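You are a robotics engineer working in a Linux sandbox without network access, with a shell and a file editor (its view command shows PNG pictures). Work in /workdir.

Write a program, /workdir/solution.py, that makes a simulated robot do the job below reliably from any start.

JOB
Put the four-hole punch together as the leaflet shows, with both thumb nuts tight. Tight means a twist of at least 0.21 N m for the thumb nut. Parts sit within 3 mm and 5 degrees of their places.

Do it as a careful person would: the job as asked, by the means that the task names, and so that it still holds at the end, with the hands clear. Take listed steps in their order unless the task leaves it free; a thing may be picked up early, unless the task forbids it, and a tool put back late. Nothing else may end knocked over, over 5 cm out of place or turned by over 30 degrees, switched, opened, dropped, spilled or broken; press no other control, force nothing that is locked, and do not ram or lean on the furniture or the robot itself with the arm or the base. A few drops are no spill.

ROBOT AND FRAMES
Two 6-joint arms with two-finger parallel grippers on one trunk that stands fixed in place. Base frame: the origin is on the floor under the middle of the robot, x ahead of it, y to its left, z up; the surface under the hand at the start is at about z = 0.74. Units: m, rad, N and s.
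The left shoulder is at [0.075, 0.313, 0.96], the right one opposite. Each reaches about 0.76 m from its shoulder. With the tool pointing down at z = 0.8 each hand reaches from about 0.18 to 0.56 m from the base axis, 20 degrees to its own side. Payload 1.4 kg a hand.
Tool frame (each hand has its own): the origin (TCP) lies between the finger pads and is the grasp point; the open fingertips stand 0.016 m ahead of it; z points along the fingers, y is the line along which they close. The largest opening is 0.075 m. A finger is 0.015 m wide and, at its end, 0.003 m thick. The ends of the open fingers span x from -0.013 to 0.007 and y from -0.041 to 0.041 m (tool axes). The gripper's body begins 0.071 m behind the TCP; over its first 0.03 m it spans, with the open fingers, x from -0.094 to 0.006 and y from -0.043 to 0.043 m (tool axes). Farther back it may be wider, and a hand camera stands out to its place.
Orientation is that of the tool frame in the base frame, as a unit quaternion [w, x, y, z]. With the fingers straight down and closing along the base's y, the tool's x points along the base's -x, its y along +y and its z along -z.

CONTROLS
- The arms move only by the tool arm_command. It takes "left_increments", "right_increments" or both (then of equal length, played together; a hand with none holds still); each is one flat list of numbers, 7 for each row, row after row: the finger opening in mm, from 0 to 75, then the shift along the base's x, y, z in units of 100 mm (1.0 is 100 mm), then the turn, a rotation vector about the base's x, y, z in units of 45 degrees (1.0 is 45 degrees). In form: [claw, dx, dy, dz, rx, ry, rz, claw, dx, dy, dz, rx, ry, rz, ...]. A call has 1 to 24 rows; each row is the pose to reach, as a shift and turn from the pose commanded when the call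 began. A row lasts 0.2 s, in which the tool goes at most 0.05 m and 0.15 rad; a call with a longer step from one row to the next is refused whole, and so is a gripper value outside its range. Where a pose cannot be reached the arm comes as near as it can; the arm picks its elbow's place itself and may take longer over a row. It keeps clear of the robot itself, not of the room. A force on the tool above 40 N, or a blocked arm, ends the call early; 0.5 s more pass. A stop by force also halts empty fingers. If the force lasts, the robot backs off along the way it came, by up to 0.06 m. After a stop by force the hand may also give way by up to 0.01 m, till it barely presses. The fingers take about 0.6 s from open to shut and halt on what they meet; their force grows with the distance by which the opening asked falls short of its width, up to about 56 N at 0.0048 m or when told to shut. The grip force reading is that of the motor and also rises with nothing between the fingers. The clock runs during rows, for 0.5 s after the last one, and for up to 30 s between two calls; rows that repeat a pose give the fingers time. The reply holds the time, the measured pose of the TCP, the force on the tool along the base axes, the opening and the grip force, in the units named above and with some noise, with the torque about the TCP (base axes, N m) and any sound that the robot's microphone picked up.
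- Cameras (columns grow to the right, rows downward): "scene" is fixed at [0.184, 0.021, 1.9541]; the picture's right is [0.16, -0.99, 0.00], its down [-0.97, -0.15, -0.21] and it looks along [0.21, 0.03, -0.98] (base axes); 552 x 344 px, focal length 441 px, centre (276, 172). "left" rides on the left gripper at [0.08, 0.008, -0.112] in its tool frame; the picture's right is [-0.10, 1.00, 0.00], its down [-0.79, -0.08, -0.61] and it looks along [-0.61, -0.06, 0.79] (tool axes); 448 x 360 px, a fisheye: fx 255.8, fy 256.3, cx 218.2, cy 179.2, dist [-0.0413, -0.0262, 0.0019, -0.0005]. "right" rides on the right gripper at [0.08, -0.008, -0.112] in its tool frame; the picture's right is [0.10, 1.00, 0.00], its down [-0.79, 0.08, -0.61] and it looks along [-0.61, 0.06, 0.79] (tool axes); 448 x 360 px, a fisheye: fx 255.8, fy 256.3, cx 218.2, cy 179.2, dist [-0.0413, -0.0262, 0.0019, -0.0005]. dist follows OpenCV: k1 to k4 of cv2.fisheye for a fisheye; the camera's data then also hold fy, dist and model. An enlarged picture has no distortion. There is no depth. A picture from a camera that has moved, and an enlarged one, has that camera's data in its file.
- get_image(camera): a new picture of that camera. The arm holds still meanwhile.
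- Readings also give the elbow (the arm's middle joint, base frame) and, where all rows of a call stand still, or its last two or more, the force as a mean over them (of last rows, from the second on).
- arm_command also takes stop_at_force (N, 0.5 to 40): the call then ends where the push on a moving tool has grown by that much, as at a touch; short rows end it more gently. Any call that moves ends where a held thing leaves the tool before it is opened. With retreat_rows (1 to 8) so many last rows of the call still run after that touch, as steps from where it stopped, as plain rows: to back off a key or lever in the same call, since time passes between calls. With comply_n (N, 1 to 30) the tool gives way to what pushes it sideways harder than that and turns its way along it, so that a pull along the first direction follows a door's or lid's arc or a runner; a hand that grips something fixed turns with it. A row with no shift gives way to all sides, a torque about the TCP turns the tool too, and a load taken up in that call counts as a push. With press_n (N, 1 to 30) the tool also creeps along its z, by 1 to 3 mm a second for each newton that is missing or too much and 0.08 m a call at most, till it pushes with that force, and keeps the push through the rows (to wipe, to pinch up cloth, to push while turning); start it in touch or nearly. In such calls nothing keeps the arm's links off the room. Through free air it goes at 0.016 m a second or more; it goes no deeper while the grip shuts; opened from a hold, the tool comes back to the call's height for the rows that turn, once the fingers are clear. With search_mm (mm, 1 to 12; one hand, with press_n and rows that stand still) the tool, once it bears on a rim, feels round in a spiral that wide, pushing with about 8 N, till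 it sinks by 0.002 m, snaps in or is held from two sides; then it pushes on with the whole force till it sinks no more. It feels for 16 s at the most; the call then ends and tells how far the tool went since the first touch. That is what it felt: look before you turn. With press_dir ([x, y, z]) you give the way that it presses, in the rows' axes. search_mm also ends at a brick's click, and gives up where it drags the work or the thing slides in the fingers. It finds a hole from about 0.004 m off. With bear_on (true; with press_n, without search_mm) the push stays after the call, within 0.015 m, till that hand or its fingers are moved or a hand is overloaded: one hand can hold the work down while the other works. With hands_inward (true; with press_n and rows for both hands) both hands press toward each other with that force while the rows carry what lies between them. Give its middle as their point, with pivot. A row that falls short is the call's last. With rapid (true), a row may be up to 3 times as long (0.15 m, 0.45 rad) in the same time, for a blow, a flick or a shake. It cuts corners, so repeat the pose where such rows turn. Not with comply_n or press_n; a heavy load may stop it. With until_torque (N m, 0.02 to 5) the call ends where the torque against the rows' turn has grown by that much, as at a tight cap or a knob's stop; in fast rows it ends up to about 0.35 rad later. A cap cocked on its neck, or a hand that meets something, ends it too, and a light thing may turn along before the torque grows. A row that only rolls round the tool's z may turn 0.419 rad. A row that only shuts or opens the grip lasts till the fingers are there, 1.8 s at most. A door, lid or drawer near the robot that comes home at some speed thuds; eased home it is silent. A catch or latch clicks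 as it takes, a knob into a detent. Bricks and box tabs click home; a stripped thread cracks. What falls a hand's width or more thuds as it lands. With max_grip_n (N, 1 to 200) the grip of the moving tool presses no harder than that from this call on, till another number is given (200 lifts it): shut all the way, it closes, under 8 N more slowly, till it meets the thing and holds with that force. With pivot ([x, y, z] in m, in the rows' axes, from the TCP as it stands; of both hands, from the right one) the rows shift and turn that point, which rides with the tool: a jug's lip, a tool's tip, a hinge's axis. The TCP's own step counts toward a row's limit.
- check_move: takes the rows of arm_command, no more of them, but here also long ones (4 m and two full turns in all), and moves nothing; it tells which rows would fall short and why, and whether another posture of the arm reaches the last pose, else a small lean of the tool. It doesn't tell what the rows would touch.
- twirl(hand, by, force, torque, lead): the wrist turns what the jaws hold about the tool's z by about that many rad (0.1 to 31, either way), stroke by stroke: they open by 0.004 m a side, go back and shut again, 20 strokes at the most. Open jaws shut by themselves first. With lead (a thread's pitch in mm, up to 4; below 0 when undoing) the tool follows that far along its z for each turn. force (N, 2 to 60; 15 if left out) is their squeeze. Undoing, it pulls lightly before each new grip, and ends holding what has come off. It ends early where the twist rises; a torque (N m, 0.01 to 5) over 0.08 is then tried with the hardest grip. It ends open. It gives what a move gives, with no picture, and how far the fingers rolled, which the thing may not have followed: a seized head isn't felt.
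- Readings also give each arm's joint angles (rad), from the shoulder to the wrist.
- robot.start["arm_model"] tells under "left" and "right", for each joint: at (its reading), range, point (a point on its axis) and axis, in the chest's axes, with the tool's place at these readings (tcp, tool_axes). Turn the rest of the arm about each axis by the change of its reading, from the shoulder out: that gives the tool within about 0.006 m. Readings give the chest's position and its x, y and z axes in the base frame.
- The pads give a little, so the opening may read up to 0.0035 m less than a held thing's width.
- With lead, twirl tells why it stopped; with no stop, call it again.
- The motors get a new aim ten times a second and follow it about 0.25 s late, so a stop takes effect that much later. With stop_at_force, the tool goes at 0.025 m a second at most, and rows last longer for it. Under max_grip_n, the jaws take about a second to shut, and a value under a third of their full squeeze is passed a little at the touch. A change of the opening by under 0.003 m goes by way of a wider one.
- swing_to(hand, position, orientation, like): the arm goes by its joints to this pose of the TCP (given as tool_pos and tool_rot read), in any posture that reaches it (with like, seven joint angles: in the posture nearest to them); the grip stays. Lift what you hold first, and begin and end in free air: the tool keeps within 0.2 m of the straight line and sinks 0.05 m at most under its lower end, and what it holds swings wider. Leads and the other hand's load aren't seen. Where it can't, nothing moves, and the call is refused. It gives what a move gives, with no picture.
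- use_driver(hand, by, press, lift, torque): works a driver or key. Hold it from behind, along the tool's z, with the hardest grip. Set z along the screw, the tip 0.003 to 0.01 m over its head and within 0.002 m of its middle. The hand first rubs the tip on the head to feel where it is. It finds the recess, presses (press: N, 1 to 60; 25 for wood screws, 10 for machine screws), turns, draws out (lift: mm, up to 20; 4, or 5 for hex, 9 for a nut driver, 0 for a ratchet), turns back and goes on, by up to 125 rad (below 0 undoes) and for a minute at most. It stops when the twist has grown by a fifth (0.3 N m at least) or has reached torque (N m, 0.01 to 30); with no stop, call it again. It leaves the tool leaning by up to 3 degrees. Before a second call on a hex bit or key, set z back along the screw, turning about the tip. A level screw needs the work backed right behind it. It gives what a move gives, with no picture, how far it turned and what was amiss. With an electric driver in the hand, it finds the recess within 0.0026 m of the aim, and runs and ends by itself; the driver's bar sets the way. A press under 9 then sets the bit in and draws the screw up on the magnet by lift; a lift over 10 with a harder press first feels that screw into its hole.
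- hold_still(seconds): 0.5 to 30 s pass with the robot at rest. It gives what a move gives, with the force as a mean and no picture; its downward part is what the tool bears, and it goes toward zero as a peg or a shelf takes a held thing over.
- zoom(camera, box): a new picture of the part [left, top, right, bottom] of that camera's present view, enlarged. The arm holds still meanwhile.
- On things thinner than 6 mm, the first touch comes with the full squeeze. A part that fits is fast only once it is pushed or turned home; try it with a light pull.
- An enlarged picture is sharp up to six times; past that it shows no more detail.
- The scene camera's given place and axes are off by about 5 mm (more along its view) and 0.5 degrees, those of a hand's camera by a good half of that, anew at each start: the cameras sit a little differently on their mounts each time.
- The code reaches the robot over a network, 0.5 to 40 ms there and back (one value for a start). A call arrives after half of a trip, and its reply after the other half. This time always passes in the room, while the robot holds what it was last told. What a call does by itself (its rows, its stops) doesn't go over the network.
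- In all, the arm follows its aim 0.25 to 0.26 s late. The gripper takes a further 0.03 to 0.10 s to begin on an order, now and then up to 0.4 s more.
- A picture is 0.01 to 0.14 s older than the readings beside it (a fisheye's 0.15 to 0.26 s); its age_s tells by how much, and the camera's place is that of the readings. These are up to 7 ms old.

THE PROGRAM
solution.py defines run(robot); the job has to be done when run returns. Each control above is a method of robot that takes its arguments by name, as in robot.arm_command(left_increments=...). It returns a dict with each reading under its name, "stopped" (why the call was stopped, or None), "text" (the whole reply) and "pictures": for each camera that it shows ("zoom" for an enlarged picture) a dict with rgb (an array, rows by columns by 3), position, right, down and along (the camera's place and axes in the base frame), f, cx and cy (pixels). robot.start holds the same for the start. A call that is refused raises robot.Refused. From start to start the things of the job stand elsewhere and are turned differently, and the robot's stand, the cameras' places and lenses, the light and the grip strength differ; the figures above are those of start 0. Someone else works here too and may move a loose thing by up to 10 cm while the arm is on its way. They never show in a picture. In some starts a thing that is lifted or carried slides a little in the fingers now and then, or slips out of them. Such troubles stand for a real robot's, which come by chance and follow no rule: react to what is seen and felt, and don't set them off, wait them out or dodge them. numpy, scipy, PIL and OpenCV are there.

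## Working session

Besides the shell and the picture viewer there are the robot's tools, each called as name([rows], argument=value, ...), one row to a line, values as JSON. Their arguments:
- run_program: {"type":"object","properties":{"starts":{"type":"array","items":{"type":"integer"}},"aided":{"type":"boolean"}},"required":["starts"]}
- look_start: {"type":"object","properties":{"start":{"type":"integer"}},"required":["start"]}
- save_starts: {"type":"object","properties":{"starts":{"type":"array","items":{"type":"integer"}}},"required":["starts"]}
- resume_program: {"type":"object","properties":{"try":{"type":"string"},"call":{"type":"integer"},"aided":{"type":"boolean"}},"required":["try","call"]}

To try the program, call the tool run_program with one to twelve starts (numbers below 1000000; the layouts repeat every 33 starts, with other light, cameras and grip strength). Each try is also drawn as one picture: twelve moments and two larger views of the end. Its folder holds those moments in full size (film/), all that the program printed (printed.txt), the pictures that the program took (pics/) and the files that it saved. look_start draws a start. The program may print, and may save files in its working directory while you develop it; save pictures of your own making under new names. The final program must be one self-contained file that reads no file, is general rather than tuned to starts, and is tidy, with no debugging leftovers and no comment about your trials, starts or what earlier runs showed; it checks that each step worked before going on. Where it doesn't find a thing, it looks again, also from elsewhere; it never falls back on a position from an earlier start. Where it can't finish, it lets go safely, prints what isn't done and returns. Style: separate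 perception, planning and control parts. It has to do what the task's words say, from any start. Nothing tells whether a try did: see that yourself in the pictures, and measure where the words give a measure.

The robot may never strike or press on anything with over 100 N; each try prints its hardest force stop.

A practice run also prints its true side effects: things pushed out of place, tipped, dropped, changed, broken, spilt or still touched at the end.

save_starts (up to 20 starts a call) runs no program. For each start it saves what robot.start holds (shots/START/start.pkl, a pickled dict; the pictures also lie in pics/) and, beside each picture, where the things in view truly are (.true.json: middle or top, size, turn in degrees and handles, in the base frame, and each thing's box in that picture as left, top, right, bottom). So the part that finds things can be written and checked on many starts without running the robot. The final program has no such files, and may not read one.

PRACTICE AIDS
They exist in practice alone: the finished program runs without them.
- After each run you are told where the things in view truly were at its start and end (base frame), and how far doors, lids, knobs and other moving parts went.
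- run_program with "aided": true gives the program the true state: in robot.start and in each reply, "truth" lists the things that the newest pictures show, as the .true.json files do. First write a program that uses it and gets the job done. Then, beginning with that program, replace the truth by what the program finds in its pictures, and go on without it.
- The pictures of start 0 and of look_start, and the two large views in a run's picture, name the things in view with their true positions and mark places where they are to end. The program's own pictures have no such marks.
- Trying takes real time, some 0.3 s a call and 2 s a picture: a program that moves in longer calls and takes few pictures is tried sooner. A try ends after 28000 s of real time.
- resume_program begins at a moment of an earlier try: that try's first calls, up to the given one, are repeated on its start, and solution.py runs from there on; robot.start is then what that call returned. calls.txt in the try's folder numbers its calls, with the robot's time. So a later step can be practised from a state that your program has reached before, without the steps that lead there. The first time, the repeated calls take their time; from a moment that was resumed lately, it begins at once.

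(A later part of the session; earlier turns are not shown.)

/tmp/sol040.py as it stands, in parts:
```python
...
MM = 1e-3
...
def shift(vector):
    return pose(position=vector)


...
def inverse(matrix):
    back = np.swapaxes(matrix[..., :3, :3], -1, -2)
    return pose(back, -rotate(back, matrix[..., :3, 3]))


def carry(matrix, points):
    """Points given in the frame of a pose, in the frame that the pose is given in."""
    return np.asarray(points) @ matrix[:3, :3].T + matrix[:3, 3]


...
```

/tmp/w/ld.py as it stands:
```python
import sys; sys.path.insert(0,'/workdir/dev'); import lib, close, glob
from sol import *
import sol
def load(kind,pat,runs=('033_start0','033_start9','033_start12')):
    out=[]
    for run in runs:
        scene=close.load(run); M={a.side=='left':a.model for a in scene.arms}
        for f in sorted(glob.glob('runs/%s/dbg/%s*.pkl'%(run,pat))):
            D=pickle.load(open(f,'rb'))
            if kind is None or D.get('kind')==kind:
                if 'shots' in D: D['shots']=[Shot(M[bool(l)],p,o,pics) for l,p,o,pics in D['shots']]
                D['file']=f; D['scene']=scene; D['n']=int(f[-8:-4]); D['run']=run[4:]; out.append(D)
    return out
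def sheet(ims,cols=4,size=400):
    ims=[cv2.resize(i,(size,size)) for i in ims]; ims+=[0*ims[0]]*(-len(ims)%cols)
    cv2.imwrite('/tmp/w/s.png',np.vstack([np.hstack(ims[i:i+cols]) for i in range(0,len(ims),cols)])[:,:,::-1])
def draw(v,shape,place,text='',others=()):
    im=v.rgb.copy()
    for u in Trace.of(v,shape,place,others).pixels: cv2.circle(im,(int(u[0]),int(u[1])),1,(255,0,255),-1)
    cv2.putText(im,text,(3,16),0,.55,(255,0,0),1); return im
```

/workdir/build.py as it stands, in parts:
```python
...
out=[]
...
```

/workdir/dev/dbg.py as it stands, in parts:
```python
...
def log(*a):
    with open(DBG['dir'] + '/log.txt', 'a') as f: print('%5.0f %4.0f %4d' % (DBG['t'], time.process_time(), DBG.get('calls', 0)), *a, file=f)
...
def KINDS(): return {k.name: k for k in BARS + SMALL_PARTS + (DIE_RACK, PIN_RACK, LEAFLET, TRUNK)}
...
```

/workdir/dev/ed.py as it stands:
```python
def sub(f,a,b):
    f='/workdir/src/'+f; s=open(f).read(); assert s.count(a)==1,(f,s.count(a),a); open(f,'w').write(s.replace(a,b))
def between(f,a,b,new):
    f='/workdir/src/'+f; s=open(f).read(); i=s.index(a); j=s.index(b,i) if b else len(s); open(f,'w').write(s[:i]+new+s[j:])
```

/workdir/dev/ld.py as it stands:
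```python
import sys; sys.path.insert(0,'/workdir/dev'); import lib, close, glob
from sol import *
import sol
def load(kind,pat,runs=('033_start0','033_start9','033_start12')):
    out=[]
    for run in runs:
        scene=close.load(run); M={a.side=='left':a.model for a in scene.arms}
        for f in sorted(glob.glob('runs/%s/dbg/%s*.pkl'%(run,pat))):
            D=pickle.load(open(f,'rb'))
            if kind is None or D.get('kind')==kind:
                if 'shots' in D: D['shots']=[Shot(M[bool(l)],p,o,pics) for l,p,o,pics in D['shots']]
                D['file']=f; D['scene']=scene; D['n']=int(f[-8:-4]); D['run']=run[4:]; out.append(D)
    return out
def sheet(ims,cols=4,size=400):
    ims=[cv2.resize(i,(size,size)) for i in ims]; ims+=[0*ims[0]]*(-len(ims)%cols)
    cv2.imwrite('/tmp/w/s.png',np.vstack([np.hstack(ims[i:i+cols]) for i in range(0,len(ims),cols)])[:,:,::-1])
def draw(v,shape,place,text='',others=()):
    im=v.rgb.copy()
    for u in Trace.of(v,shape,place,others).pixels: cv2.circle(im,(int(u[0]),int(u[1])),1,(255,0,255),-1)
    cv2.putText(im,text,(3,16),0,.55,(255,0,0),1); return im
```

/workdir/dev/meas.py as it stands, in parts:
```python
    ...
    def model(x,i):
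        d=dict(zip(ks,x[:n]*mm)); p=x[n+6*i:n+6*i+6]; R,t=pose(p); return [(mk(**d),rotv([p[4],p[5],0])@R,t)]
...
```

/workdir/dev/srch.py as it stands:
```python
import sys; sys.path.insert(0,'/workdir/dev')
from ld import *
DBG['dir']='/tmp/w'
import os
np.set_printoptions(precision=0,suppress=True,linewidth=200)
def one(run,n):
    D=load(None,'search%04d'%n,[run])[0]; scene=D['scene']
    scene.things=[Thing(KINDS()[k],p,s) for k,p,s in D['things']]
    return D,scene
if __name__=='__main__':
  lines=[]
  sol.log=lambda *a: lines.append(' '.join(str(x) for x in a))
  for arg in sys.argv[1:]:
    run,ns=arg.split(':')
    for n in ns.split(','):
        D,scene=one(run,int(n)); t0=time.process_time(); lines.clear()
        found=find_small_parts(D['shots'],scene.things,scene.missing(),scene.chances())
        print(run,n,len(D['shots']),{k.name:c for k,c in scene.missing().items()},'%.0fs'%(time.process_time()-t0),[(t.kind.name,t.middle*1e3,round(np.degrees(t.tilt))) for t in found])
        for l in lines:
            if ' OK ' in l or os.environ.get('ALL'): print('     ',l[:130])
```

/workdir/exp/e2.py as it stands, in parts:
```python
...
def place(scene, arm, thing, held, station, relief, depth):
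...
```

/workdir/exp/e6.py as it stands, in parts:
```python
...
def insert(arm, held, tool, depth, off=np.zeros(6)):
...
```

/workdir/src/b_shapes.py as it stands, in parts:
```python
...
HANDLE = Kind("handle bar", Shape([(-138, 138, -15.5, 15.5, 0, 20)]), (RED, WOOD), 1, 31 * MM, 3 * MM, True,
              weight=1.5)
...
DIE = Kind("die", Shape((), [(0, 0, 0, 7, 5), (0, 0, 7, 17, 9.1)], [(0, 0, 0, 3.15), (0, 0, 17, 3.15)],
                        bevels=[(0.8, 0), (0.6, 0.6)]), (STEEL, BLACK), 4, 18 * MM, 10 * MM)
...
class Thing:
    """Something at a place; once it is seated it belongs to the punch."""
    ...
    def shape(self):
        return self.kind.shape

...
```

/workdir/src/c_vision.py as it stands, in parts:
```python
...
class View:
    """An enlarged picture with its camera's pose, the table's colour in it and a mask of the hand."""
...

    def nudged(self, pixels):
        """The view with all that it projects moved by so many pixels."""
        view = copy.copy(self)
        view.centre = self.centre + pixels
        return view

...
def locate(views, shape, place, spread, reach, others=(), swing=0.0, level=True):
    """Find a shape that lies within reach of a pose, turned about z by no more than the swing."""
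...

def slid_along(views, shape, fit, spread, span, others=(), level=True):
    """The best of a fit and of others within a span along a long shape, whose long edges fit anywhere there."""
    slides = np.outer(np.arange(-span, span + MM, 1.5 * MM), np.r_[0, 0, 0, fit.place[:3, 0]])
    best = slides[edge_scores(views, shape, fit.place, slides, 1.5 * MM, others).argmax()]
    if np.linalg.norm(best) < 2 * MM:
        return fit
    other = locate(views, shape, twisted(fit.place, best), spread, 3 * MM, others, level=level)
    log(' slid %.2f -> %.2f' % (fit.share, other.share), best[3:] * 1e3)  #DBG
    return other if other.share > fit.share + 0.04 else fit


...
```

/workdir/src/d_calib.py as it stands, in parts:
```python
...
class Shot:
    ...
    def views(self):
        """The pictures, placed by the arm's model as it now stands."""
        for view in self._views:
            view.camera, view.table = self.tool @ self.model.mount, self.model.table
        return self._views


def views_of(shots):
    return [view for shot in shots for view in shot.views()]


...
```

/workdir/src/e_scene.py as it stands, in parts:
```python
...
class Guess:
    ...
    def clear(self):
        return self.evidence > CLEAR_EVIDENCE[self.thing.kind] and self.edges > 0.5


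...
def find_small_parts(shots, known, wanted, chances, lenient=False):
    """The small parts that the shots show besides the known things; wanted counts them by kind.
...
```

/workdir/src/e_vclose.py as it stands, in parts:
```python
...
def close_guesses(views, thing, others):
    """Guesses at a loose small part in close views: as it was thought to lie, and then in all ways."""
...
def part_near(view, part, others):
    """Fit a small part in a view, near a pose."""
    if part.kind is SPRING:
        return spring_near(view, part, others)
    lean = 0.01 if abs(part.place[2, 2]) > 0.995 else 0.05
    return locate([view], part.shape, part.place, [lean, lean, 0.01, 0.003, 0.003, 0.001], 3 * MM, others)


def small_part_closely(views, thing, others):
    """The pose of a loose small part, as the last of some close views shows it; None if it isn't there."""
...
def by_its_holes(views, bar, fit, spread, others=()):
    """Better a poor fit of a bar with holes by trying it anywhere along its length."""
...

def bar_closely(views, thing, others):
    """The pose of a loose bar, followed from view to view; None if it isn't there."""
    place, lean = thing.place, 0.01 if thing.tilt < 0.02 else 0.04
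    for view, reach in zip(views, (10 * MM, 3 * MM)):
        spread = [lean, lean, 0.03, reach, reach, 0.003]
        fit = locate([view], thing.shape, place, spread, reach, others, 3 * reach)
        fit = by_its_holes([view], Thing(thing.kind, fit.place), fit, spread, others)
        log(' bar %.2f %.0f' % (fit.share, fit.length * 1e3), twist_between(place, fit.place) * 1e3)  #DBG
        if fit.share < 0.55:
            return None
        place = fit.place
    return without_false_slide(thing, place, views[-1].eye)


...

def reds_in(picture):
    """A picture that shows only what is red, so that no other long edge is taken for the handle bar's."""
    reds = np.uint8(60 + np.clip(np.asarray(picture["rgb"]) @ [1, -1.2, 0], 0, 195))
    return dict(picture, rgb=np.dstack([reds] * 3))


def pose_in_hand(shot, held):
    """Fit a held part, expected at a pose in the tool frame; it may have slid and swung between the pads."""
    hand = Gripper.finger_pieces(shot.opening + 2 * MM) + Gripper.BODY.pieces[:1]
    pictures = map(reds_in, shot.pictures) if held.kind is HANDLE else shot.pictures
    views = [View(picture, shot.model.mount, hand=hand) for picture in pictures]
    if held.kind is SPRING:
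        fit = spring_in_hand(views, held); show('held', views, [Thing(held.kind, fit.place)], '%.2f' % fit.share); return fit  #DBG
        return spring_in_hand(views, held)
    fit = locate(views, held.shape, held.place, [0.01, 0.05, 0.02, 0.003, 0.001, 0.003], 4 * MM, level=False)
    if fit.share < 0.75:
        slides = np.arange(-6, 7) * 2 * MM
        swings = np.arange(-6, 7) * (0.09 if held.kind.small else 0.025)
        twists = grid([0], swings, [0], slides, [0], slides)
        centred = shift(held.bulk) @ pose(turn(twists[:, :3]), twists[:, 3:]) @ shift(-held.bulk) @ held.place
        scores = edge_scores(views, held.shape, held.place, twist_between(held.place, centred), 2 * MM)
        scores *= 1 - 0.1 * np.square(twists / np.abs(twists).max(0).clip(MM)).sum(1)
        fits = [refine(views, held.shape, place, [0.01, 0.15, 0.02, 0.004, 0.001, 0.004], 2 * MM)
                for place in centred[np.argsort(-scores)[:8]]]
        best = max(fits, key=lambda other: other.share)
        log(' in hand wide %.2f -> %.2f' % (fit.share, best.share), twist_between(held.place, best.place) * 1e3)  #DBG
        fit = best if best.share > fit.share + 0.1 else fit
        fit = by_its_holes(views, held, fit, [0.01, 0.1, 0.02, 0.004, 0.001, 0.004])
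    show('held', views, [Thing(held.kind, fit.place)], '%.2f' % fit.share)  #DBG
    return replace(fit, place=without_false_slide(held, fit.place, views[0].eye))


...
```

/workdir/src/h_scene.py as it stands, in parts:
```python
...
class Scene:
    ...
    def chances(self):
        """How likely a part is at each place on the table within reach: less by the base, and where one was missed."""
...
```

```bash
cd /workdir && sed -n '/^class Guess/,$p' src/e_scene.py; grep -n "CLEAR_EVIDENCE" src/e_scene.py | head -2
```

```text
class Guess:
    """A small part that may rest on a floor, the evidence for it, and by how many pixels each view disagrees."""

    thing: Thing
    floor: float
    evidence: float
    colour: float
    edges: float
    nudges: list

    @property
    def possible(self):
        return self.plausible or (self.evidence > 50 and self.edges > 0.2 and self.colour > 0.1)

    @property
    def plausible(self):
        evidence, edges = (58, 0.14) if self.thing.kind is SPRING else (85, 0.3)
        colour = 0.1 if self.thing.kind is PIN and self.edges > 0.42 else 0.19
        return self.clear or (self.evidence > evidence and self.edges > edges and self.colour > colour)

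    @property
    def clear(self):
        return self.evidence > CLEAR_EVIDENCE[self.thing.kind] and self.edges > 0.5


class Inspection:
    """Weighs what a few views show at one spot against the known kinds of small part."""

    STEP = 1.2 * MM
    OFFSETS = grid(*[np.arange(-8, 9)] * 2)

    def __init__(self, views, others, floors=()):
        self.views, self.floors = views, list(floors)
        self.others = [other for other in others if any(view.takes_in(other) for view in views)]
        self.materials = [view.unexplained(self.others) for view in views]

    def maps(self, view, materials, thing):
        """For each offset across a view: the area of fitting colour and the length of fitting edge.

        Beside each stands the most that it could be; all are in millimetres.
        """
        size = view.pixel_size(thing.middle)
        step, pieces = self.STEP / size, thing.pieces
        corner = view.project(thing.middle) - 32 * step
        canvas = np.zeros((65, 65), np.uint8)
        for index in np.argsort([-np.linalg.norm(piece.mean(0) - view.eye) for piece in pieces]):
            paint_hull(canvas, (view.project(pieces[index]) - corner) / step, int(index) + 1)
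        rows, columns = np.nonzero(cv2.erode(canvas, np.ones((2, 2), np.uint8)))
        looks = np.array(LOOKS[thing.kind])[canvas[rows, columns] - 1] * (self.STEP / MM) ** 2
        moves = self.OFFSETS[:, None] * step
        pixels = np.float32(corner + (np.c_[columns, rows] - 0.5) * step) + np.float32(moves)
        seen = cv2.remap(materials, pixels, None, cv2.INTER_NEAREST, borderValue=HIDDEN)
        trace = Trace.of(view, thing.shape, thing.place, self.others).thinned(120)
        edges = trace.support(trace.pixels + moves, self.STEP) if len(trace.points) else 0 * moves[:, 0, 0]
        return np.stack(np.broadcast_arrays(looks[np.arange(len(rows)), seen].sum(1), looks.max(1).sum(),
                                            edges * size / MM, trace.lengths.sum() * size / MM), -1)

    def weigh(self, thing, floor, shifts):
        """The best of some shifts for a thing; each view may be off by a little."""
        weight = 1.0 if thing.kind is SPRING else 4.0
        lowest = thing.corners[:, 2].min() + shifts[:, 2] - floor
        total = -1500 * np.maximum(lowest, 0) - 50000 * np.maximum(-lowest - 1.5 * MM, 0)
        choices = []
        for view, materials in zip(self.views, self.materials):
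            maps = self.maps(view, materials, thing)
            step = self.STEP / view.pixel_size(thing.middle)
            moves = (view.project(thing.middle + shifts) - view.project(thing.middle)) / step
            nudges = self.OFFSETS - moves[:, None]
            scores = maps @ [1, 0, weight, -0.33 * weight] - 12 * np.square(nudges).sum(2)
            total += scores.max(1) / len(self.views)
            choices.append((maps[scores.argmax(1)], nudges[np.arange(len(shifts)), scores.argmax(1)] * step))
        best = total.argmax()
        colour, area, edges, length = sum(maps[best] for maps, _ in choices) + 1e-9
        return Guess(Thing(thing.kind, shift(shifts[best]) @ thing.place), floor, total[best], colour / area,
                     edges / length, [nudges[best] for _, nudges in choices])

    def polish(self, guess, tilt):
        """Fit a guess to the edges; the tilt is how freely its axis may turn."""
        thing = guess.thing
        views = [view.nudged(nudge) for view, nudge in zip(self.views, guess.nudges)]
        fit = refine(views, thing.shape, thing.place, [tilt] * 3 + [0.002, 0.002, 0.001], 1.5 * MM, self.others)
        return self.weigh(Thing(thing.kind, fit.place), guess.floor, np.zeros((1, 3)))

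    def with_axis(self, kind, axis, point):
        """The best guess for a part that rests with its bulk near a point; None if that is too high or low."""
        bottom, top = kind.shape.cylinders[-1, 2:4]
        place = pose(rotation_onto(UP, axis), point) @ shift([0, 0, -(bottom + top) / 2])
        floors = [floor for other in self.others for floor in other.floors_under(point, SUNK_IN_SEAT.get(kind))]
        steps, guesses = np.arange(-3, 4) * 2 * MM, []
        for floor in [TABLE] + [floor for floor in floors + self.floors if floor > TABLE + 8 * MM]:
            clear = carry(place, kind.shape.corners)[:, 2].min() - floor
            if (abs(axis[2]) > 0.99 and floor == TABLE) or -10 * MM < clear < 15 * MM:
                guesses.append(self.weigh(Thing(kind, raised(place, -clear)), floor,
                                          grid(steps, steps, np.arange(3) * 2.5 * MM)))
        guesses = [guess for guess in guesses if not any(other.fills(guess.thing.bulk) for other in self.others)]
        return max(guesses, key=lambda guess: guess.evidence, default=None)

    def propped(self, thing):
        """Whether a part that leans has something to lean on."""
        if abs(thing.place[2, 2]) < 0.35:
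            return True
        return any(other.contains(thing.corners, 4 * MM).any() for other in self.others)

    def ranked(self, point, kinds, thorough=False):
        """Guesses at a small part near a point, the likeliest first; one that clearly stands is rarely doubted."""
        standing = [self.with_axis(kind, axis, point) for kind in kinds
                    for axis in ([UP] if kind.reversible else [UP, -UP])]
        guesses = [self.polish(guess, 0.01) for guess in standing if guess]
        best = max(guesses, key=lambda guess: guess.evidence, default=None)
        least = -75 if best and best.thing.kind is PIN else -20
        if best and best.edges > 0.15 and best.evidence > least and (thorough or not best.clear):
            tipped = [self.with_axis(kind, axis, point) for kind in kinds for axis in tipped_axes(kind)]
            for guess in sorted(filter(None, tipped), key=lambda guess: -guess.evidence)[:6]:
                guess = self.polish(self.polish(guess, 0.15), 0.15)
                guess.evidence -= 15 if self.propped(guess.thing) else 150
                guesses.append(guess)
        return sorted(guesses, key=lambda guess: -guess.evidence)


def blobs(shots, known):
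    """Points where the pictures agree on a small patch that nothing known accounts for.

    Each comes with its clearness and the kinds of part that have its colour, the clearest first.
    """
    chart, sheets, found = Chart(3 * MM), sheets_of(shots, known), []
    heights = np.array([6, 12, 17, 23, 31, 43, 50, 61]) * MM
    palettes = ((STEEL, (DIE, COLLAR)), (BLACK, (COLLAR, PIN, DIE)), (YELLOW, (NUT, SPRING)))
    core, ring = chart.disc(6.5 * MM), chart.disc(27 * MM) - np.pad(chart.disc(18 * MM), 3)
    kernel = np.float32(np.pad(core, 7) / core.sum() - 1.6 * ring / ring.sum())
    layers = [chart.shares(sheets, height, 1.0) for height in heights]
    for material, kinds in palettes:
        stack = np.array([cv2.filter2D(layer[..., material], -1, kernel) for layer in layers])
        response = stack.max(0)
        for index in np.flatnonzero((response > 0.2) & (response == cv2.dilate(response, chart.disc(12 * MM)))):
            height = heights[stack.reshape(len(heights), -1)[:, index].argmax()]
            found.append((response.flat[index], np.r_[chart.point(index), TABLE + height], kinds))
    return sorted(found, key=lambda blob: -blob[0])


def find_small_parts(shots, known, wanted, chances, lenient=False):
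    """The small parts that the shots show besides the known things; wanted counts them by kind.

    The chances, on the finest chart, tell how likely a part is at each place.  A lenient look takes faint signs too.
    """
    found, open_kinds, misses = [], dict(wanted), 0
    solid = [thing for thing in known if thing.kind not in (DIE_RACK, PIN_RACK)]
    for clearness, point, kinds in blobs(shots, known):
        kinds, parts = [kind for kind in kinds if open_kinds.get(kind)], [thing for _, thing in found]
        column, row = Chart(2 * MM).pixels(point).astype(int)
        chance = chances[row, column]
        if not (kinds and chance) or any(part.contains(point[None], 5 * MM)[0] for part in parts) or any(
                thing.contains(point[None], 0)[0] for thing in solid):
            continue
        views = best_views(shots, point, 55 * MM, 4, known + parts)
        guesses = Inspection(views, known + parts).ranked(point, kinds) if len(views) > 1 else []
        guess = guesses[0] if guesses and (guesses[0].possible if lenient else guesses[0].plausible) else None
        if len(views) > 1: log('blob %.2f' % clearness, (point - TABLE * UP) * 1e3, len(views), 'OK' if guess else '--', ' | '.join('%s t%.0f %.0f c%.2f e%.2f' % (g.thing.kind.name, np.degrees(g.thing.tilt), g.evidence, g.colour, g.edges) for g in guesses[:3]))  #DBG
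        if guess:
            found.append((guess.evidence * clearness * chance, guess.thing))
            open_kinds[guess.thing.kind] -= guess.evidence * chance > 0.6 * CLEAR_EVIDENCE[guess.thing.kind]
        misses += guess is None
        if misses > 40:
            break
    found.sort(key=lambda pair: -pair[0])
    return [thing for kind, count in wanted.items() for thing in [part for _, part in found if part.kind is kind][:count]]
336:CLEAR_EVIDENCE = {DIE: 220, COLLAR: 450, NUT: 700, SPRING: 250, PIN: 200}
372:        return self.evidence > CLEAR_EVIDENCE[self.thing.kind] and self.edges > 0.5
```

```bash
cd /workdir && grep -n "def tipped_axes" -A10 src/e_scene.py; grep -n "^DIE" -A2 src/b_shapes.py; grep -n "class Shot" -A32 src/d_calib.py; cat > /tmp/w/h3.py <<'E'
import sys; sys.path.insert(0,'/workdir/dev')
from srch import *
np.set_printoptions(precision=2,suppress=True)
sol.log=lambda *a:None; sol.show=lambda *a,**k:None
ims=[]
for n in (56,58):
    D=load('die','pre%04d'%n,['044_start38'])[0]
    th=Thing(DIE,D['place']); views=views_of(D['shots'])
    gs=list(close_guesses(views[-1:],th,[]))
    gs=[g for g in gs if g.thing.tilt>0.1 and g.thing.tilt<3][:4]
    for g in gs:
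        fit=part_near(views[-1],g.thing,[])
        print(n,g.thing.place[:3,2],g.thing.bulk*1e3,'%.0f %.2f'%(g.evidence,fit.share))
        ims.append(draw(views[-1],DIE.shape,fit.place,'%.2f'%fit.share)[100:360,100:360])
sheet(ims,4,300)
E
OMP_NUM_THREADS=1 python3 /tmp/w/h3.py
```

```text
339:def tipped_axes(kind):
340-    """Directions in which the axis of a small part can point when it leans or lies."""
341-    tilts = {PIN: (30, 45, 58, 70, 82, 110), DIE: (22, 50, 90, 110, 150), NUT: (20, 42, 90, 138, 160)}.get(kind, (22, 50, 90))
342-    axes = []
343-    for tilt in np.radians(tilts):
344-        count = round((36 if kind is PIN else 14) * np.sin(tilt))
345-        axes += [about(2, yaw) @ about(1, tilt) @ UP for yaw in np.arange(count) * 2 * np.pi / count]
346-    return axes
347-
348-
349-@dataclass
189:DIE = Kind("die", Shape((), [(0, 0, 0, 7, 5), (0, 0, 7, 17, 9.1)], [(0, 0, 0, 3.15), (0, 0, 17, 3.15)],
190-                        bevels=[(0.8, 0), (0.6, 0.6)]), (STEEL, BLACK), 4, 18 * MM, 10 * MM)
191-COLLAR = Kind("collar", Shape((), [(0, 0, 0, 12, 11)], [(0, 0, 0, 5.1), (0, 0, 12, 5.1)], bevels=0.4),
--
204:DIE_RACK = Kind("die rack", Shape([PLATE, (-75, 125, -41, -6.5, 5, 13)], [(x, 25, 5, 22, 3.5) for x in SLOTS],
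205-                                  [(x, -24, 13, 5.3) for x in SLOTS]), (WOOD,))
206-PIN_RACK = Kind("pin rack", Shape([PLATE, (-75, 125, -17, 17, 5, 27)], (), [(x, 0, 27, 3.4) for x in SLOTS]),
63:class Shot:
64-    """Enlarged pictures taken by a hand's camera in one posture."""
65-
66-    model: ArmModel
67-    posture: np.ndarray
68-    opening: float
69-    pictures: list
70-
71-    @property
72-    def tool(self):
73-        return self.model.from_posture(self.posture)
74-
75-    @cached_property
76-    def _views(self):
77-        hand = Gripper.finger_pieces(self.opening) + Gripper.BODY.pieces[:1]
78-        return [View(picture, self.model.mount, hand=hand) for picture in self.pictures]
79-
80-    def views(self):
81-        """The pictures, placed by the arm's model as it now stands."""
82-        for view in self._views:
83-            view.camera, view.table = self.tool @ self.model.mount, self.model.table
84-        return self._views
85-
86-
87-def views_of(shots):
88-    return [view for shot in shots for view in shot.views()]
89-
90-
91-def fit_mount(shot):
92-    """Correct the camera's mount by where it sees the fingers; False if they were not seen."""
93-    views = [View(picture, shot.model.mount) for picture in shot.pictures]
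94-    fit = locate(views, Gripper.finger_outline(shot.opening), pose(), [0.004] * 6, 11 * MM, level=False)
95-    log('mount', twist_between(pose(), fit.place) * 1e3, '%.2f' % fit.share)  #DBG
56 [ 0.95 -0.3  -0.04] [307.36 159.59 749.29] 248 0.50
56 [-0.94  0.34 -0.05] [304.76 160.08 748.3 ] 247 0.34
56 [ 1.    0.03 -0.05] [307.51 160.36 748.62] 166 0.31
56 [-0.17  0.29  0.94] [305.84 163.68 753.23] 118 0.43
58 [-0.37 -0.77  0.52] [302.38 157.9  752.23] 8 0.88
58 [-0.36 -0.77  0.52] [303.47 158.57 752.03] -12 0.86
58 [ 0.3   0.03 -0.95] [303.12 156.61 748.12] -26 0.31
58 [-0.32 -0.25  0.91] [302.34 154.79 752.32] -55 0.46
```

View /tmp/w/s.png

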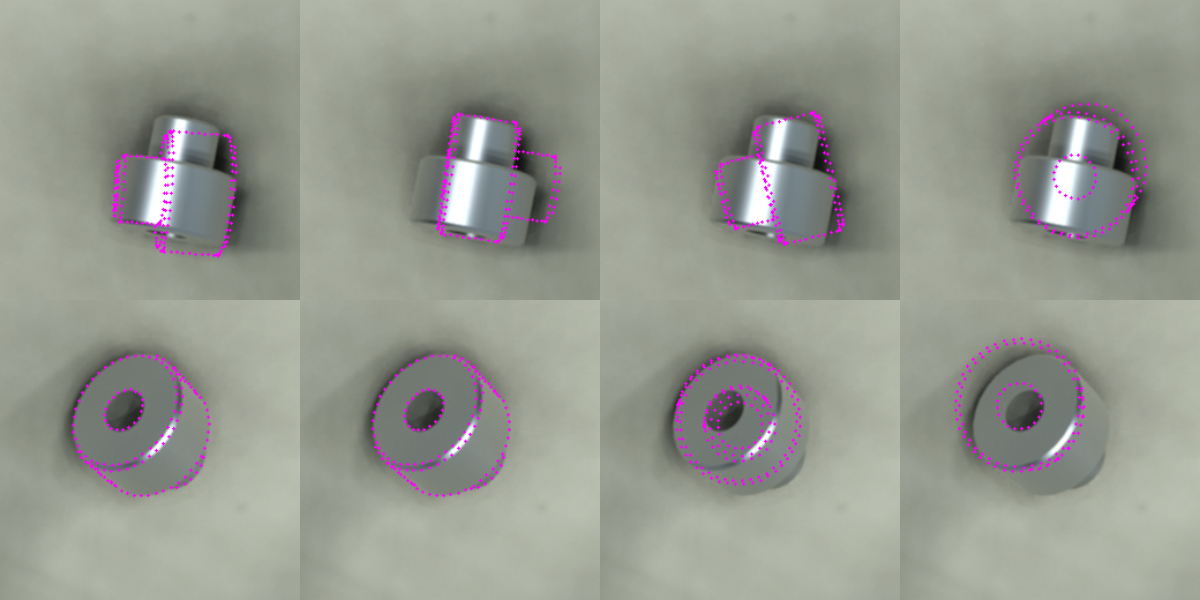

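```bash
cd /workdir && grep -n "^NUT\|^PIN =\|^SPRING" -A1 src/b_shapes.py; grep -n "def resting" -A16 src/*.py; python3 - <<'E'
import sys; sys.path.insert(0,'/workdir/dev')
from ed import *
sub('e_scene.py','DIE: (22, 50, 90, 110, 150)','DIE: (22, 45, 59, 90, 110, 150)')
sub('e_scene.py','''        """Whether a part that leans has something to lean on."""
        if abs(thing.place[2, 2]) < 0.35:
            return True
''','''        """Whether a part that leans has something to lean on; one with two rims may rest on both."""
        lowest = [piece[:, 2].min() for piece in thing.pieces]
        if abs(thing.place[2, 2]) < 0.35 or (len(lowest) > 1 and np.ptp(lowest) < MM):
            return True
''')
sub('e_vclose.py','''def reds_in(picture):
    """A picture that shows only what is red, so that no other long edge is taken for the handle bar's."""
    reds = np.uint8(60 + np.clip(np.asarray(picture["rgb"]) @ [1, -1.2, 0], 0, 195))
    return dict(picture, rgb=np.dstack([reds] * 3))


''','')
sub('e_vclose.py','''def bar_closely(views, thing, others):
    """The pose of a loose bar, followed from view to view; None if it isn't there."""
    place, lean = thing.place, 0.01 if thing.tilt < 0.02 else 0.04
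    for view, reach in zip(views, (10 * MM, 3 * MM)):
        spread = [lean, lean, 0.03, reach, reach, 0.003]
        fit = locate([view], thing.shape, place, spread, reach, others, 3 * reach)
        fit = by_its_holes([view], Thing(thing.kind, fit.place), fit, spread, others)
''','''def for_kind(views, kind):
    """The views in which to fit a part; for the handle bar only their reds, so that no other long edge misleads."""
    return [view.reds() for view in views] if kind is HANDLE else views


def bar_closely(views, thing, others):
    """The pose of a loose bar, followed from view to view; None if it isn't there."""
    place, lean = thing.place, 0.01 if thing.tilt < 0.02 else 0.04
    for view, reach in zip(for_kind(views, thing.kind), (10 * MM, 3 * MM)):
        spread = [lean, lean, 0.03, reach, reach, 0.003]
        fit = locate([view], thing.shape, place, spread, reach, others, 3 * reach)
        if thing.kind is HANDLE:
            fit = slid_along([view], thing.shape, fit, spread, 8 * reach, others, gain=0.015)
        fit = by_its_holes([view], Thing(thing.kind, fit.place), fit, spread, others)
''')
sub('e_vclose.py','''    pictures = map(reds_in, shot.pictures) if held.kind is HANDLE else shot.pictures
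    views = [View(picture, shot.model.mount, hand=hand) for picture in pictures]
''','''    views = for_kind([View(picture, shot.model.mount, hand=hand) for picture in shot.pictures], held.kind)
''')
sub('c_vision.py','''    def nudged(self, pixels):''','''    def reds(self):
        """The view with only what is red in it."""
        reds = np.uint8(60 + np.clip(self.rgb @ [1, -1.2, 0], 0, 195))
        cx, cy = self.centre + 0.5
        view = View(dict(rgb=np.dstack([reds] * 3), f=self.focal, cx=cx, cy=cy), self.camera)
        view.masked = self.masked
        return view

    def nudged(self, pixels):''')
sub('c_vision.py','def slid_along(views, shape, fit, spread, span, others=(), level=True):','def slid_along(views, shape, fit, spread, span, others=(), gain=0.04):')
sub('c_vision.py','spread, 3 * MM, others, level=level)\n    log(\' slid','spread, 3 * MM, others)\n    log(\' slid')
sub('c_vision.py','other.share > fit.share + 0.04 else fit','other.share > fit.share + gain else fit')
E
grep -n "slid_along" src/*.py | cut -c1-170; cat dev/sol.py 2>/dev/null | head -5; ls -la dev/sol.py; cat build.py
```

```text
193:NUT = Kind("thumb nut", Shape((), [(0, 0, 0, 4, 8), (0, 0, 4, 13, 14)], [(0, 0, 0, 4.2), (0, 0, 13, 4.2)],
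194-                              bevels=[(0, 0), (0, 0.6)]), (YELLOW, WOOD, BLACK), 2, 28 * MM, 4 * MM)
195:SPRING = Kind("spring", Shape((), [(0, 0, 0, 26, 7.4)], bevels=0.4), (YELLOW, WOOD, BLACK), 4, 15 * MM, 11 * MM, True)
196:PIN = Kind("pin", Shape((), [(0, 0, 0, 37, 3), (0, 0, 37, 49, 7.9)], bevels=[(0.9, 0), (0, 1.3)]),
197-           (BLACK, STEEL), 4, 16 * MM, 39 * MM)
src/e_scene.py:222:def resting(thing, others):
src/e_scene.py-223-    """The pose in which a thing, let fall straight down, lies lowest on the table and the others."""
src/e_scene.py-224-    middle = thing.middle
src/e_scene.py-225-    level = shift(middle) @ pose(rotation_onto(thing.place[:3, 2], UP)) @ shift(-middle) @ thing.place
src/e_scene.py-226-    leans = np.zeros((1, 3)) if thing.kind.small else grid(np.arange(-3, 4) * 0.1, np.arange(-30, 31) * 0.01, [0])
src/e_scene.py-227-    places = shift(middle) @ pose(turn(leans @ level[:3, :3].T)) @ shift(-middle) @ level
src/e_scene.py-228-    depths = Relief(others).depths(places, thing.shape.skin)[1]
src/e_scene.py-229-    best = (depths + 10 * MM * np.abs(leans[:, 0])).argmin()
src/e_scene.py-230-    return raised(places[best], depths[best])
src/e_scene.py-231-
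src/e_scene.py-232-
src/e_scene.py-233-def find_bar(shots, kind, known, table, heights=np.arange(4) * 20 * MM, hints=()):
src/e_scene.py-234-    """Find one bar, which may lie on other things or near one of some hinted poses; None if it isn't seen."""
src/e_scene.py-235-    shape, spread, fits = kind.shape, [0.1, 0.05, 0.05, 0.01, 0.01, 0.005], []
src/e_scene.py-236-
src/e_scene.py-237-    def consider(fit, bonus=0.0):
src/e_scene.py-238-        core = carry(fit.place, shape.middle + (shape.skin - shape.middle) * [1, 0.6, 0.4])
src/c_vision.py:320:def slid_along(views, shape, fit, spread, span, others=(), gain=0.04):
src/e_scene.py:248:        flat = slid_along(views, shape, flat, LEVEL, 70 * MM, known)
src/e_scene.py:254:            fit = slid_along(views, shape, fit, spread, 6 * reach, known)
src/e_vclose.py:92:            fit = slid_along([view], thing.shape, fit, spread, 8 * reach, others, gain=0.015)
src/e_vclose.py:154:    fit = slid_along(views, shape, locate(views, shape, place, spread, reach, hiding), spread, 30 * MM, hiding)
import glob,re,sys
dbg='final' not in sys.argv
files=[a for a in sys.argv[1:] if a.endswith('.py')]
src=sorted(glob.glob('/workdir/src/[a-y]_*.py'))+(files or ['/workdir/src/z_run.py'])
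out=[]
for f in src:
    L=[l for l in open(f).read().rstrip('\n').split('\n') if not re.match(r'from [a-z]_\w+ import',l) and (dbg or not l.endswith('#DBG'))]
    out.append('\n'.join(L).strip('\n'))
    if dbg and len(out)==1: out.append(open('/workdir/dev/dbg.py').read())
s='\n\n\n'.join(out)+'\n'
open('/workdir/solution.py','w').write(s); compile(s,'solution.py','exec'); print(len(s.split('\n')),'lines')ls: cannot access 'dev/sol.py': No such file or directory
```

```bash
cd /workdir && python3 - <<'E'
import sys; sys.path.insert(0,'/workdir/dev')
from ed import *
sub('e_scene.py','''        """Whether a part that leans has something to lean on; one with two rims may rest on both."""
        lowest = [piece[:, 2].min() for piece in thing.pieces]
        if abs(thing.place[2, 2]) < 0.35 or (len(lowest) > 1 and np.ptp(lowest) < MM):
''','''        """Whether a part that leans has something to lean on; a die may rest on both its rims."""
        on_rims = thing.kind is DIE and np.ptp([piece[:, 2].min() for piece in thing.pieces]) < MM
        if on_rims or abs(thing.place[2, 2]) < 0.35:
''')
E
python3 build.py; cat dev/lib.py | head -12; cat > /tmp/w/h4.py <<'E'
import sys; sys.path.insert(0,'/workdir/dev')
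from srch import *
np.set_printoptions(precision=1,suppress=True)
lines=[]
sol.log=lambda *a: lines.append(' '.join(str(x) for x in a)); sol.show=lambda *a,**k:None
for n in (44,46,47,49,52,56,58,60,61):
    D=load('die','pre%04d'%n,['044_start38'])[0]
    th=Thing(DIE,D['place']); lines.clear()
    p=small_part_closely(views_of(D['shots']),th,[])
    print(n,None if p is None else (round(np.degrees(Thing(DIE,p).tilt)),Thing(DIE,p).bulk*1e3),lines[-1:])
for n in (55,57):
    D=load('die','around%04d'%n,['044_start38'])[0]; scene=D['scene']; lines.clear()
    things=[Thing(KINDS()[k],p,s) for k,p,s in D['things']]
    f=find_small_parts(D['shots'],things,{DIE:1},scene.chances())
    print(n,[(round(np.degrees(t.tilt)),t.bulk*1e3) for t in f],lines[:1])
E
cat > /tmp/w/h5.py <<'E'
import sys; sys.path.insert(0,'/workdir/dev')
from srch import *
np.set_printoptions(precision=0,suppress=True)
sol.log=lambda *a:None; sol.show=lambda *a,**k:None
for run,n in (('149',150),('149',201),('149',251),('35',182),('39',148),('40',147),('47',146),('51',156)):
    D=load('handle bar','pre%04d'%n,['044_start'+run])[0]; out=[]
    views=views_of(D['shots']); s=np.sign(D['place'][:3,0]@(D['place'][:3,3]-views[-1].eye))
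    for off in (0,-20,20,50):
        th=Thing(HANDLE,D['place']@shift([s*off*MM,0,0]))
        p=bar_closely(views,th,[])
        out.append(None if p is None else (carry(inverse(D['place']),Thing(HANDLE,p).middle)-th.shape.middle)*[s,1,1]*1e3)
    print(run,n,*out,sep=' | ')
E
export OMP_NUM_THREADS=1; (python3 /tmp/w/h4.py > /tmp/w/o4.txt 2>&1 &  python3 /tmp/w/h5.py; wait); cat /tmp/w/o4.txt
```

```text
3510 lines
import sys,glob,re,types
def load(upto='y'):
    src=[f for f in sorted(glob.glob('/workdir/src/[a-y]_*.py')) if f.split('/')[-1][0]<=upto]
    m=types.ModuleType('sol'); sys.modules['sol']=m
    for i,f in enumerate(src):
        exec(compile(re.sub(r'(?m)^from [a-z]_\w+ import.*$','',open(f).read()),f,'exec'),m.__dict__)
        if i==0: exec(compile(open('/workdir/dev/dbg.py').read(),'dbg','exec'),m.__dict__)
    import os; m.DBG['dir']=os.environ.get('WDIR','/tmp/w'); os.makedirs('/tmp/w',exist_ok=True)
    return m
load()
149 | 150 | [-0.  1. -0.] | [ 0.  1. -0.] | [ 1.  1. -0.] | [30.  1. -1.]
149 | 201 | [20.  0.  0.] | [20.  0.  0.] | [20.  0.  0.] | [46.  0. -0.]
149 | 251 | [27. -5.  3.] | [27. -5.  3.] | [20. -5.  4.] | [26. -5.  3.]
35 | 182 | [ 0. -0.  1.] | [ 1. -0.  1.] | [ 2. -0.  0.] | [47. -0. -0.]
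39 | 148 | [ 0. -1. -3.] | [ 3. -1. -3.] | [ 3. -1. -3.] | [45. -0. -3.]
40 | 147 | [ 0.  0. -1.] | [ 9.  0. -1.] | [19.  0. -2.] | [44.  0. -3.]
47 | 146 | [0. 2. 1.] | [1. 2. 1.] | [1. 2. 1.] | [35.  2.  1.]
51 | 156 | [-1.  4.  1.] | [-1.  4.  1.] | [1. 4. 1.] | [19.  4.  2.]
44 (1, array([696.7,  25.7, 751.6])) ['  close 2 t1 394 c0.56 e0.67 fit 0.88']
46 (91, array([638.8,  49.3, 746.3])) ['  close 2 t0 92 c0.20 e0.39 fit 0.31']
47 (91, array([638.8,  50.7, 748.3])) ['  close 2 t91 335 c0.62 e0.63 fit 0.72']
49 (91, array([594.3,  70.8, 748.3])) ['  close 2 t0 120 c0.23 e0.40 fit 0.33']
52 (89, array([313.6, -33. , 750.8])) ['  close 2 t88 416 c0.69 e0.74 fit 0.83']
56 (61, array([303.5, 158.4, 751.2])) ['  close 2 t41 105 c0.48 e0.51 fit 0.39']
58 None []
60 (89, array([272.7, 161.2, 752.7])) ['  close 2 t88 298 c0.56 e0.61 fit 0.74']
61 (91, array([274.2, 164.5, 751.1])) ['  close 2 t90 367 c0.70 e0.65 fit 0.83']
55 [(0, array([301.4, 164.5, 751.9]))] ['blob 0.62 [304. 160.  12.] 2 OK die t0 229 c0.39 e0.50 | die t180 153 c0.31 e0.42 | die t27 108 c0.43 e0.54']
57 [(0, array([308.2, 160.4, 751.9]))] ['blob 0.67 [304. 157.   6.] 2 OK die t0 253 c0.48 e0.50 | die t180 219 c0.49 e0.44 | die t96 216 c0.57 e0.49']
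```

```bash
cd /workdir && cat > /tmp/w/h3.py <<'E'
import sys; sys.path.insert(0,'/workdir/dev')
from srch import *
np.set_printoptions(precision=2,suppress=True)
sol.log=lambda *a:None; sol.show=lambda *a,**k:None
for n in (56,58):
    D=load('die','pre%04d'%n,['044_start38'])[0]
    th=Thing(DIE,D['place']); views=views_of(D['shots'])
    for some in (views,views[-1:]):
      for g in close_guesses(some,th,[]):
        fit=part_near(views[-1],g.thing,[])
        print(n,len(some),g.thing.place[:3,2],g.thing.bulk*1e3,'%.0f c%.2f e%.2f fit %.2f'%(g.evidence,g.colour,g.edges,fit.share),np.diff([p[:,2].min() for p in g.thing.pieces])*1e3)
E
OMP_NUM_THREADS=1 python3 /tmp/w/h3.py
```

```text
56 2 [-0. -0.  1.] [304.47 160.8  752.3 ] 216 c0.47 e0.44 fit 0.33 [7.]
56 2 [-0.36 -0.79  0.49] [303.18 157.24 751.47] 293 c0.55 e0.63 fit 0.70 [-0.1]
56 2 [ 0.92 -0.37 -0.1 ] [307.21 158.29 747.76] 223 c0.52 e0.51 fit 0.41 [-5.12]
56 2 [ 1.    0.01 -0.01] [307.   159.8  749.18] 216 c0.60 e0.47 fit 0.27 [-4.17]
56 2 [-0.  0.  1.] [304.82 160.42 754.13] 215 c0.47 e0.44 fit 0.32 [6.99]
56 2 [-0.96  0.27 -0.06] [304.96 159.83 747.87] 202 c0.62 e0.45 fit 0.33 [-4.67]
56 2 [ 0.  0. -1.] [307.79 156.25 745.04] 186 c0.47 e0.42 fit 0.25 [-10.01]
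56 2 [0.07 0.38 0.92] [304.51 162.28 752.45] 105 c0.55 e0.50 fit 0.44 [4.83]
56 2 [-0.18  0.63  0.76] [305.17 161.08 751.25] 105 c0.48 e0.51 fit 0.39 [2.59]
56 1 [-0. -0.  1.] [305.18 160.49 754.51] 208 c0.46 e0.46 fit 0.32 [6.99]
56 1 [-0.36 -0.79  0.49] [303.37 157.84 750.23] 310 c0.60 e0.64 fit 0.70 [-0.16]
56 1 [ 0.96 -0.28 -0.04] [307.14 158.97 749.07] 256 c0.55 e0.53 fit 0.46 [-4.47]
56 1 [-0.  0.  1.] [304.53 160.8  752.36] 222 c0.48 e0.44 fit 0.34 [7.]
56 1 [-0.96  0.28 -0.05] [303.85 160.19 748.36] 221 c0.61 e0.50 fit 0.39 [-4.57]
56 1 [-0.44  0.73  0.53] [305.19 160.93 750.35] 215 c0.47 e0.46 fit 0.45 [0.17]
56 1 [ 0. -0. -1.] [306.94 156.24 744.86] 202 c0.49 e0.43 fit 0.24 [-10.01]
56 1 [-0.13  0.59  0.79] [305.27 161.8  752.76] 132 c0.52 e0.51 fit 0.41 [3.06]
56 1 [0.08 0.4  0.91] [304.86 163.92 755.76] 86 c0.49 e0.50 fit 0.42 [4.69]
58 2 [-0. -0.  1.] [302.06 155.59 752.16] 49 c0.01 e0.42 fit 0.43 [6.99]
58 2 [-0.36 -0.78  0.52] [302.61 158.22 751.38] 144 c0.01 e0.59 fit 0.87 [0.09]
58 2 [-0.36 -0.78  0.51] [302.62 158.21 751.37] 142 c0.02 e0.59 fit 0.88 [0.09]
58 2 [-0.36 -0.78  0.51] [302.12 159.29 751.12] 131 c0.02 e0.59 fit 0.88 [0.07]
58 2 [-0. -0.  1.] [302.04 155.58 752.16] 50 c0.01 e0.42 fit 0.43 [6.99]
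58 2 [ 0.  0. -1.] [302.66 156.92 744.89] 45 c0.02 e0.38 fit 0.28 [-10.]
58 2 [ 0.53  0.15 -0.84] [303.39 158.06 750.14] -78 c0.06 e0.40 fit 0.33 [-10.61]
58 2 [ 0.37  0.63 -0.69] [302.71 158.15 750.84] -80 c0.06 e0.41 fit 0.47 [-9.83]
58 2 [-0.29 -0.15  0.94] [302.21 154.39 752.18] -88 c-0.02 e0.45 fit 0.54 [5.24]
58 1 [-0.  0.  1.] [302.01 155.08 752.13] 47 c-0.04 e0.45 fit 0.41 [6.99]
58 1 [-0.36 -0.77  0.52] [302.58 158.04 751.61] 134 c-0.05 e0.61 fit 0.90 [0.13]
58 1 [-0.36 -0.77  0.52] [302.63 158.06 751.49] 133 c-0.05 e0.61 fit 0.87 [0.13]
58 1 [ 0. -0. -1.] [302.89 156.78 744.76] 58 c-0.01 e0.40 fit 0.27 [-10.01]
58 1 [-0.  0.  1.] [302.   155.07 752.12] 47 c-0.04 e0.45 fit 0.41 [6.99]
58 1 [ 0.3   0.03 -0.95] [303.12 156.61 748.12] -26 c-0.01 e0.46 fit 0.31 [-10.77]
58 1 [-0.32 -0.25  0.91] [302.34 154.79 752.32] -55 c-0.03 e0.51 fit 0.46 [4.7]
58 1 [ 0.37  0.63 -0.68] [302.76 158.15 750.95] -74 c-0.02 e0.43 fit 0.47 [-9.83]
58 1 [-0.15  0.48  0.86] [301.94 152.33 751.83] -85 c-0.08 e0.50 fit 0.65 [3.96]
```

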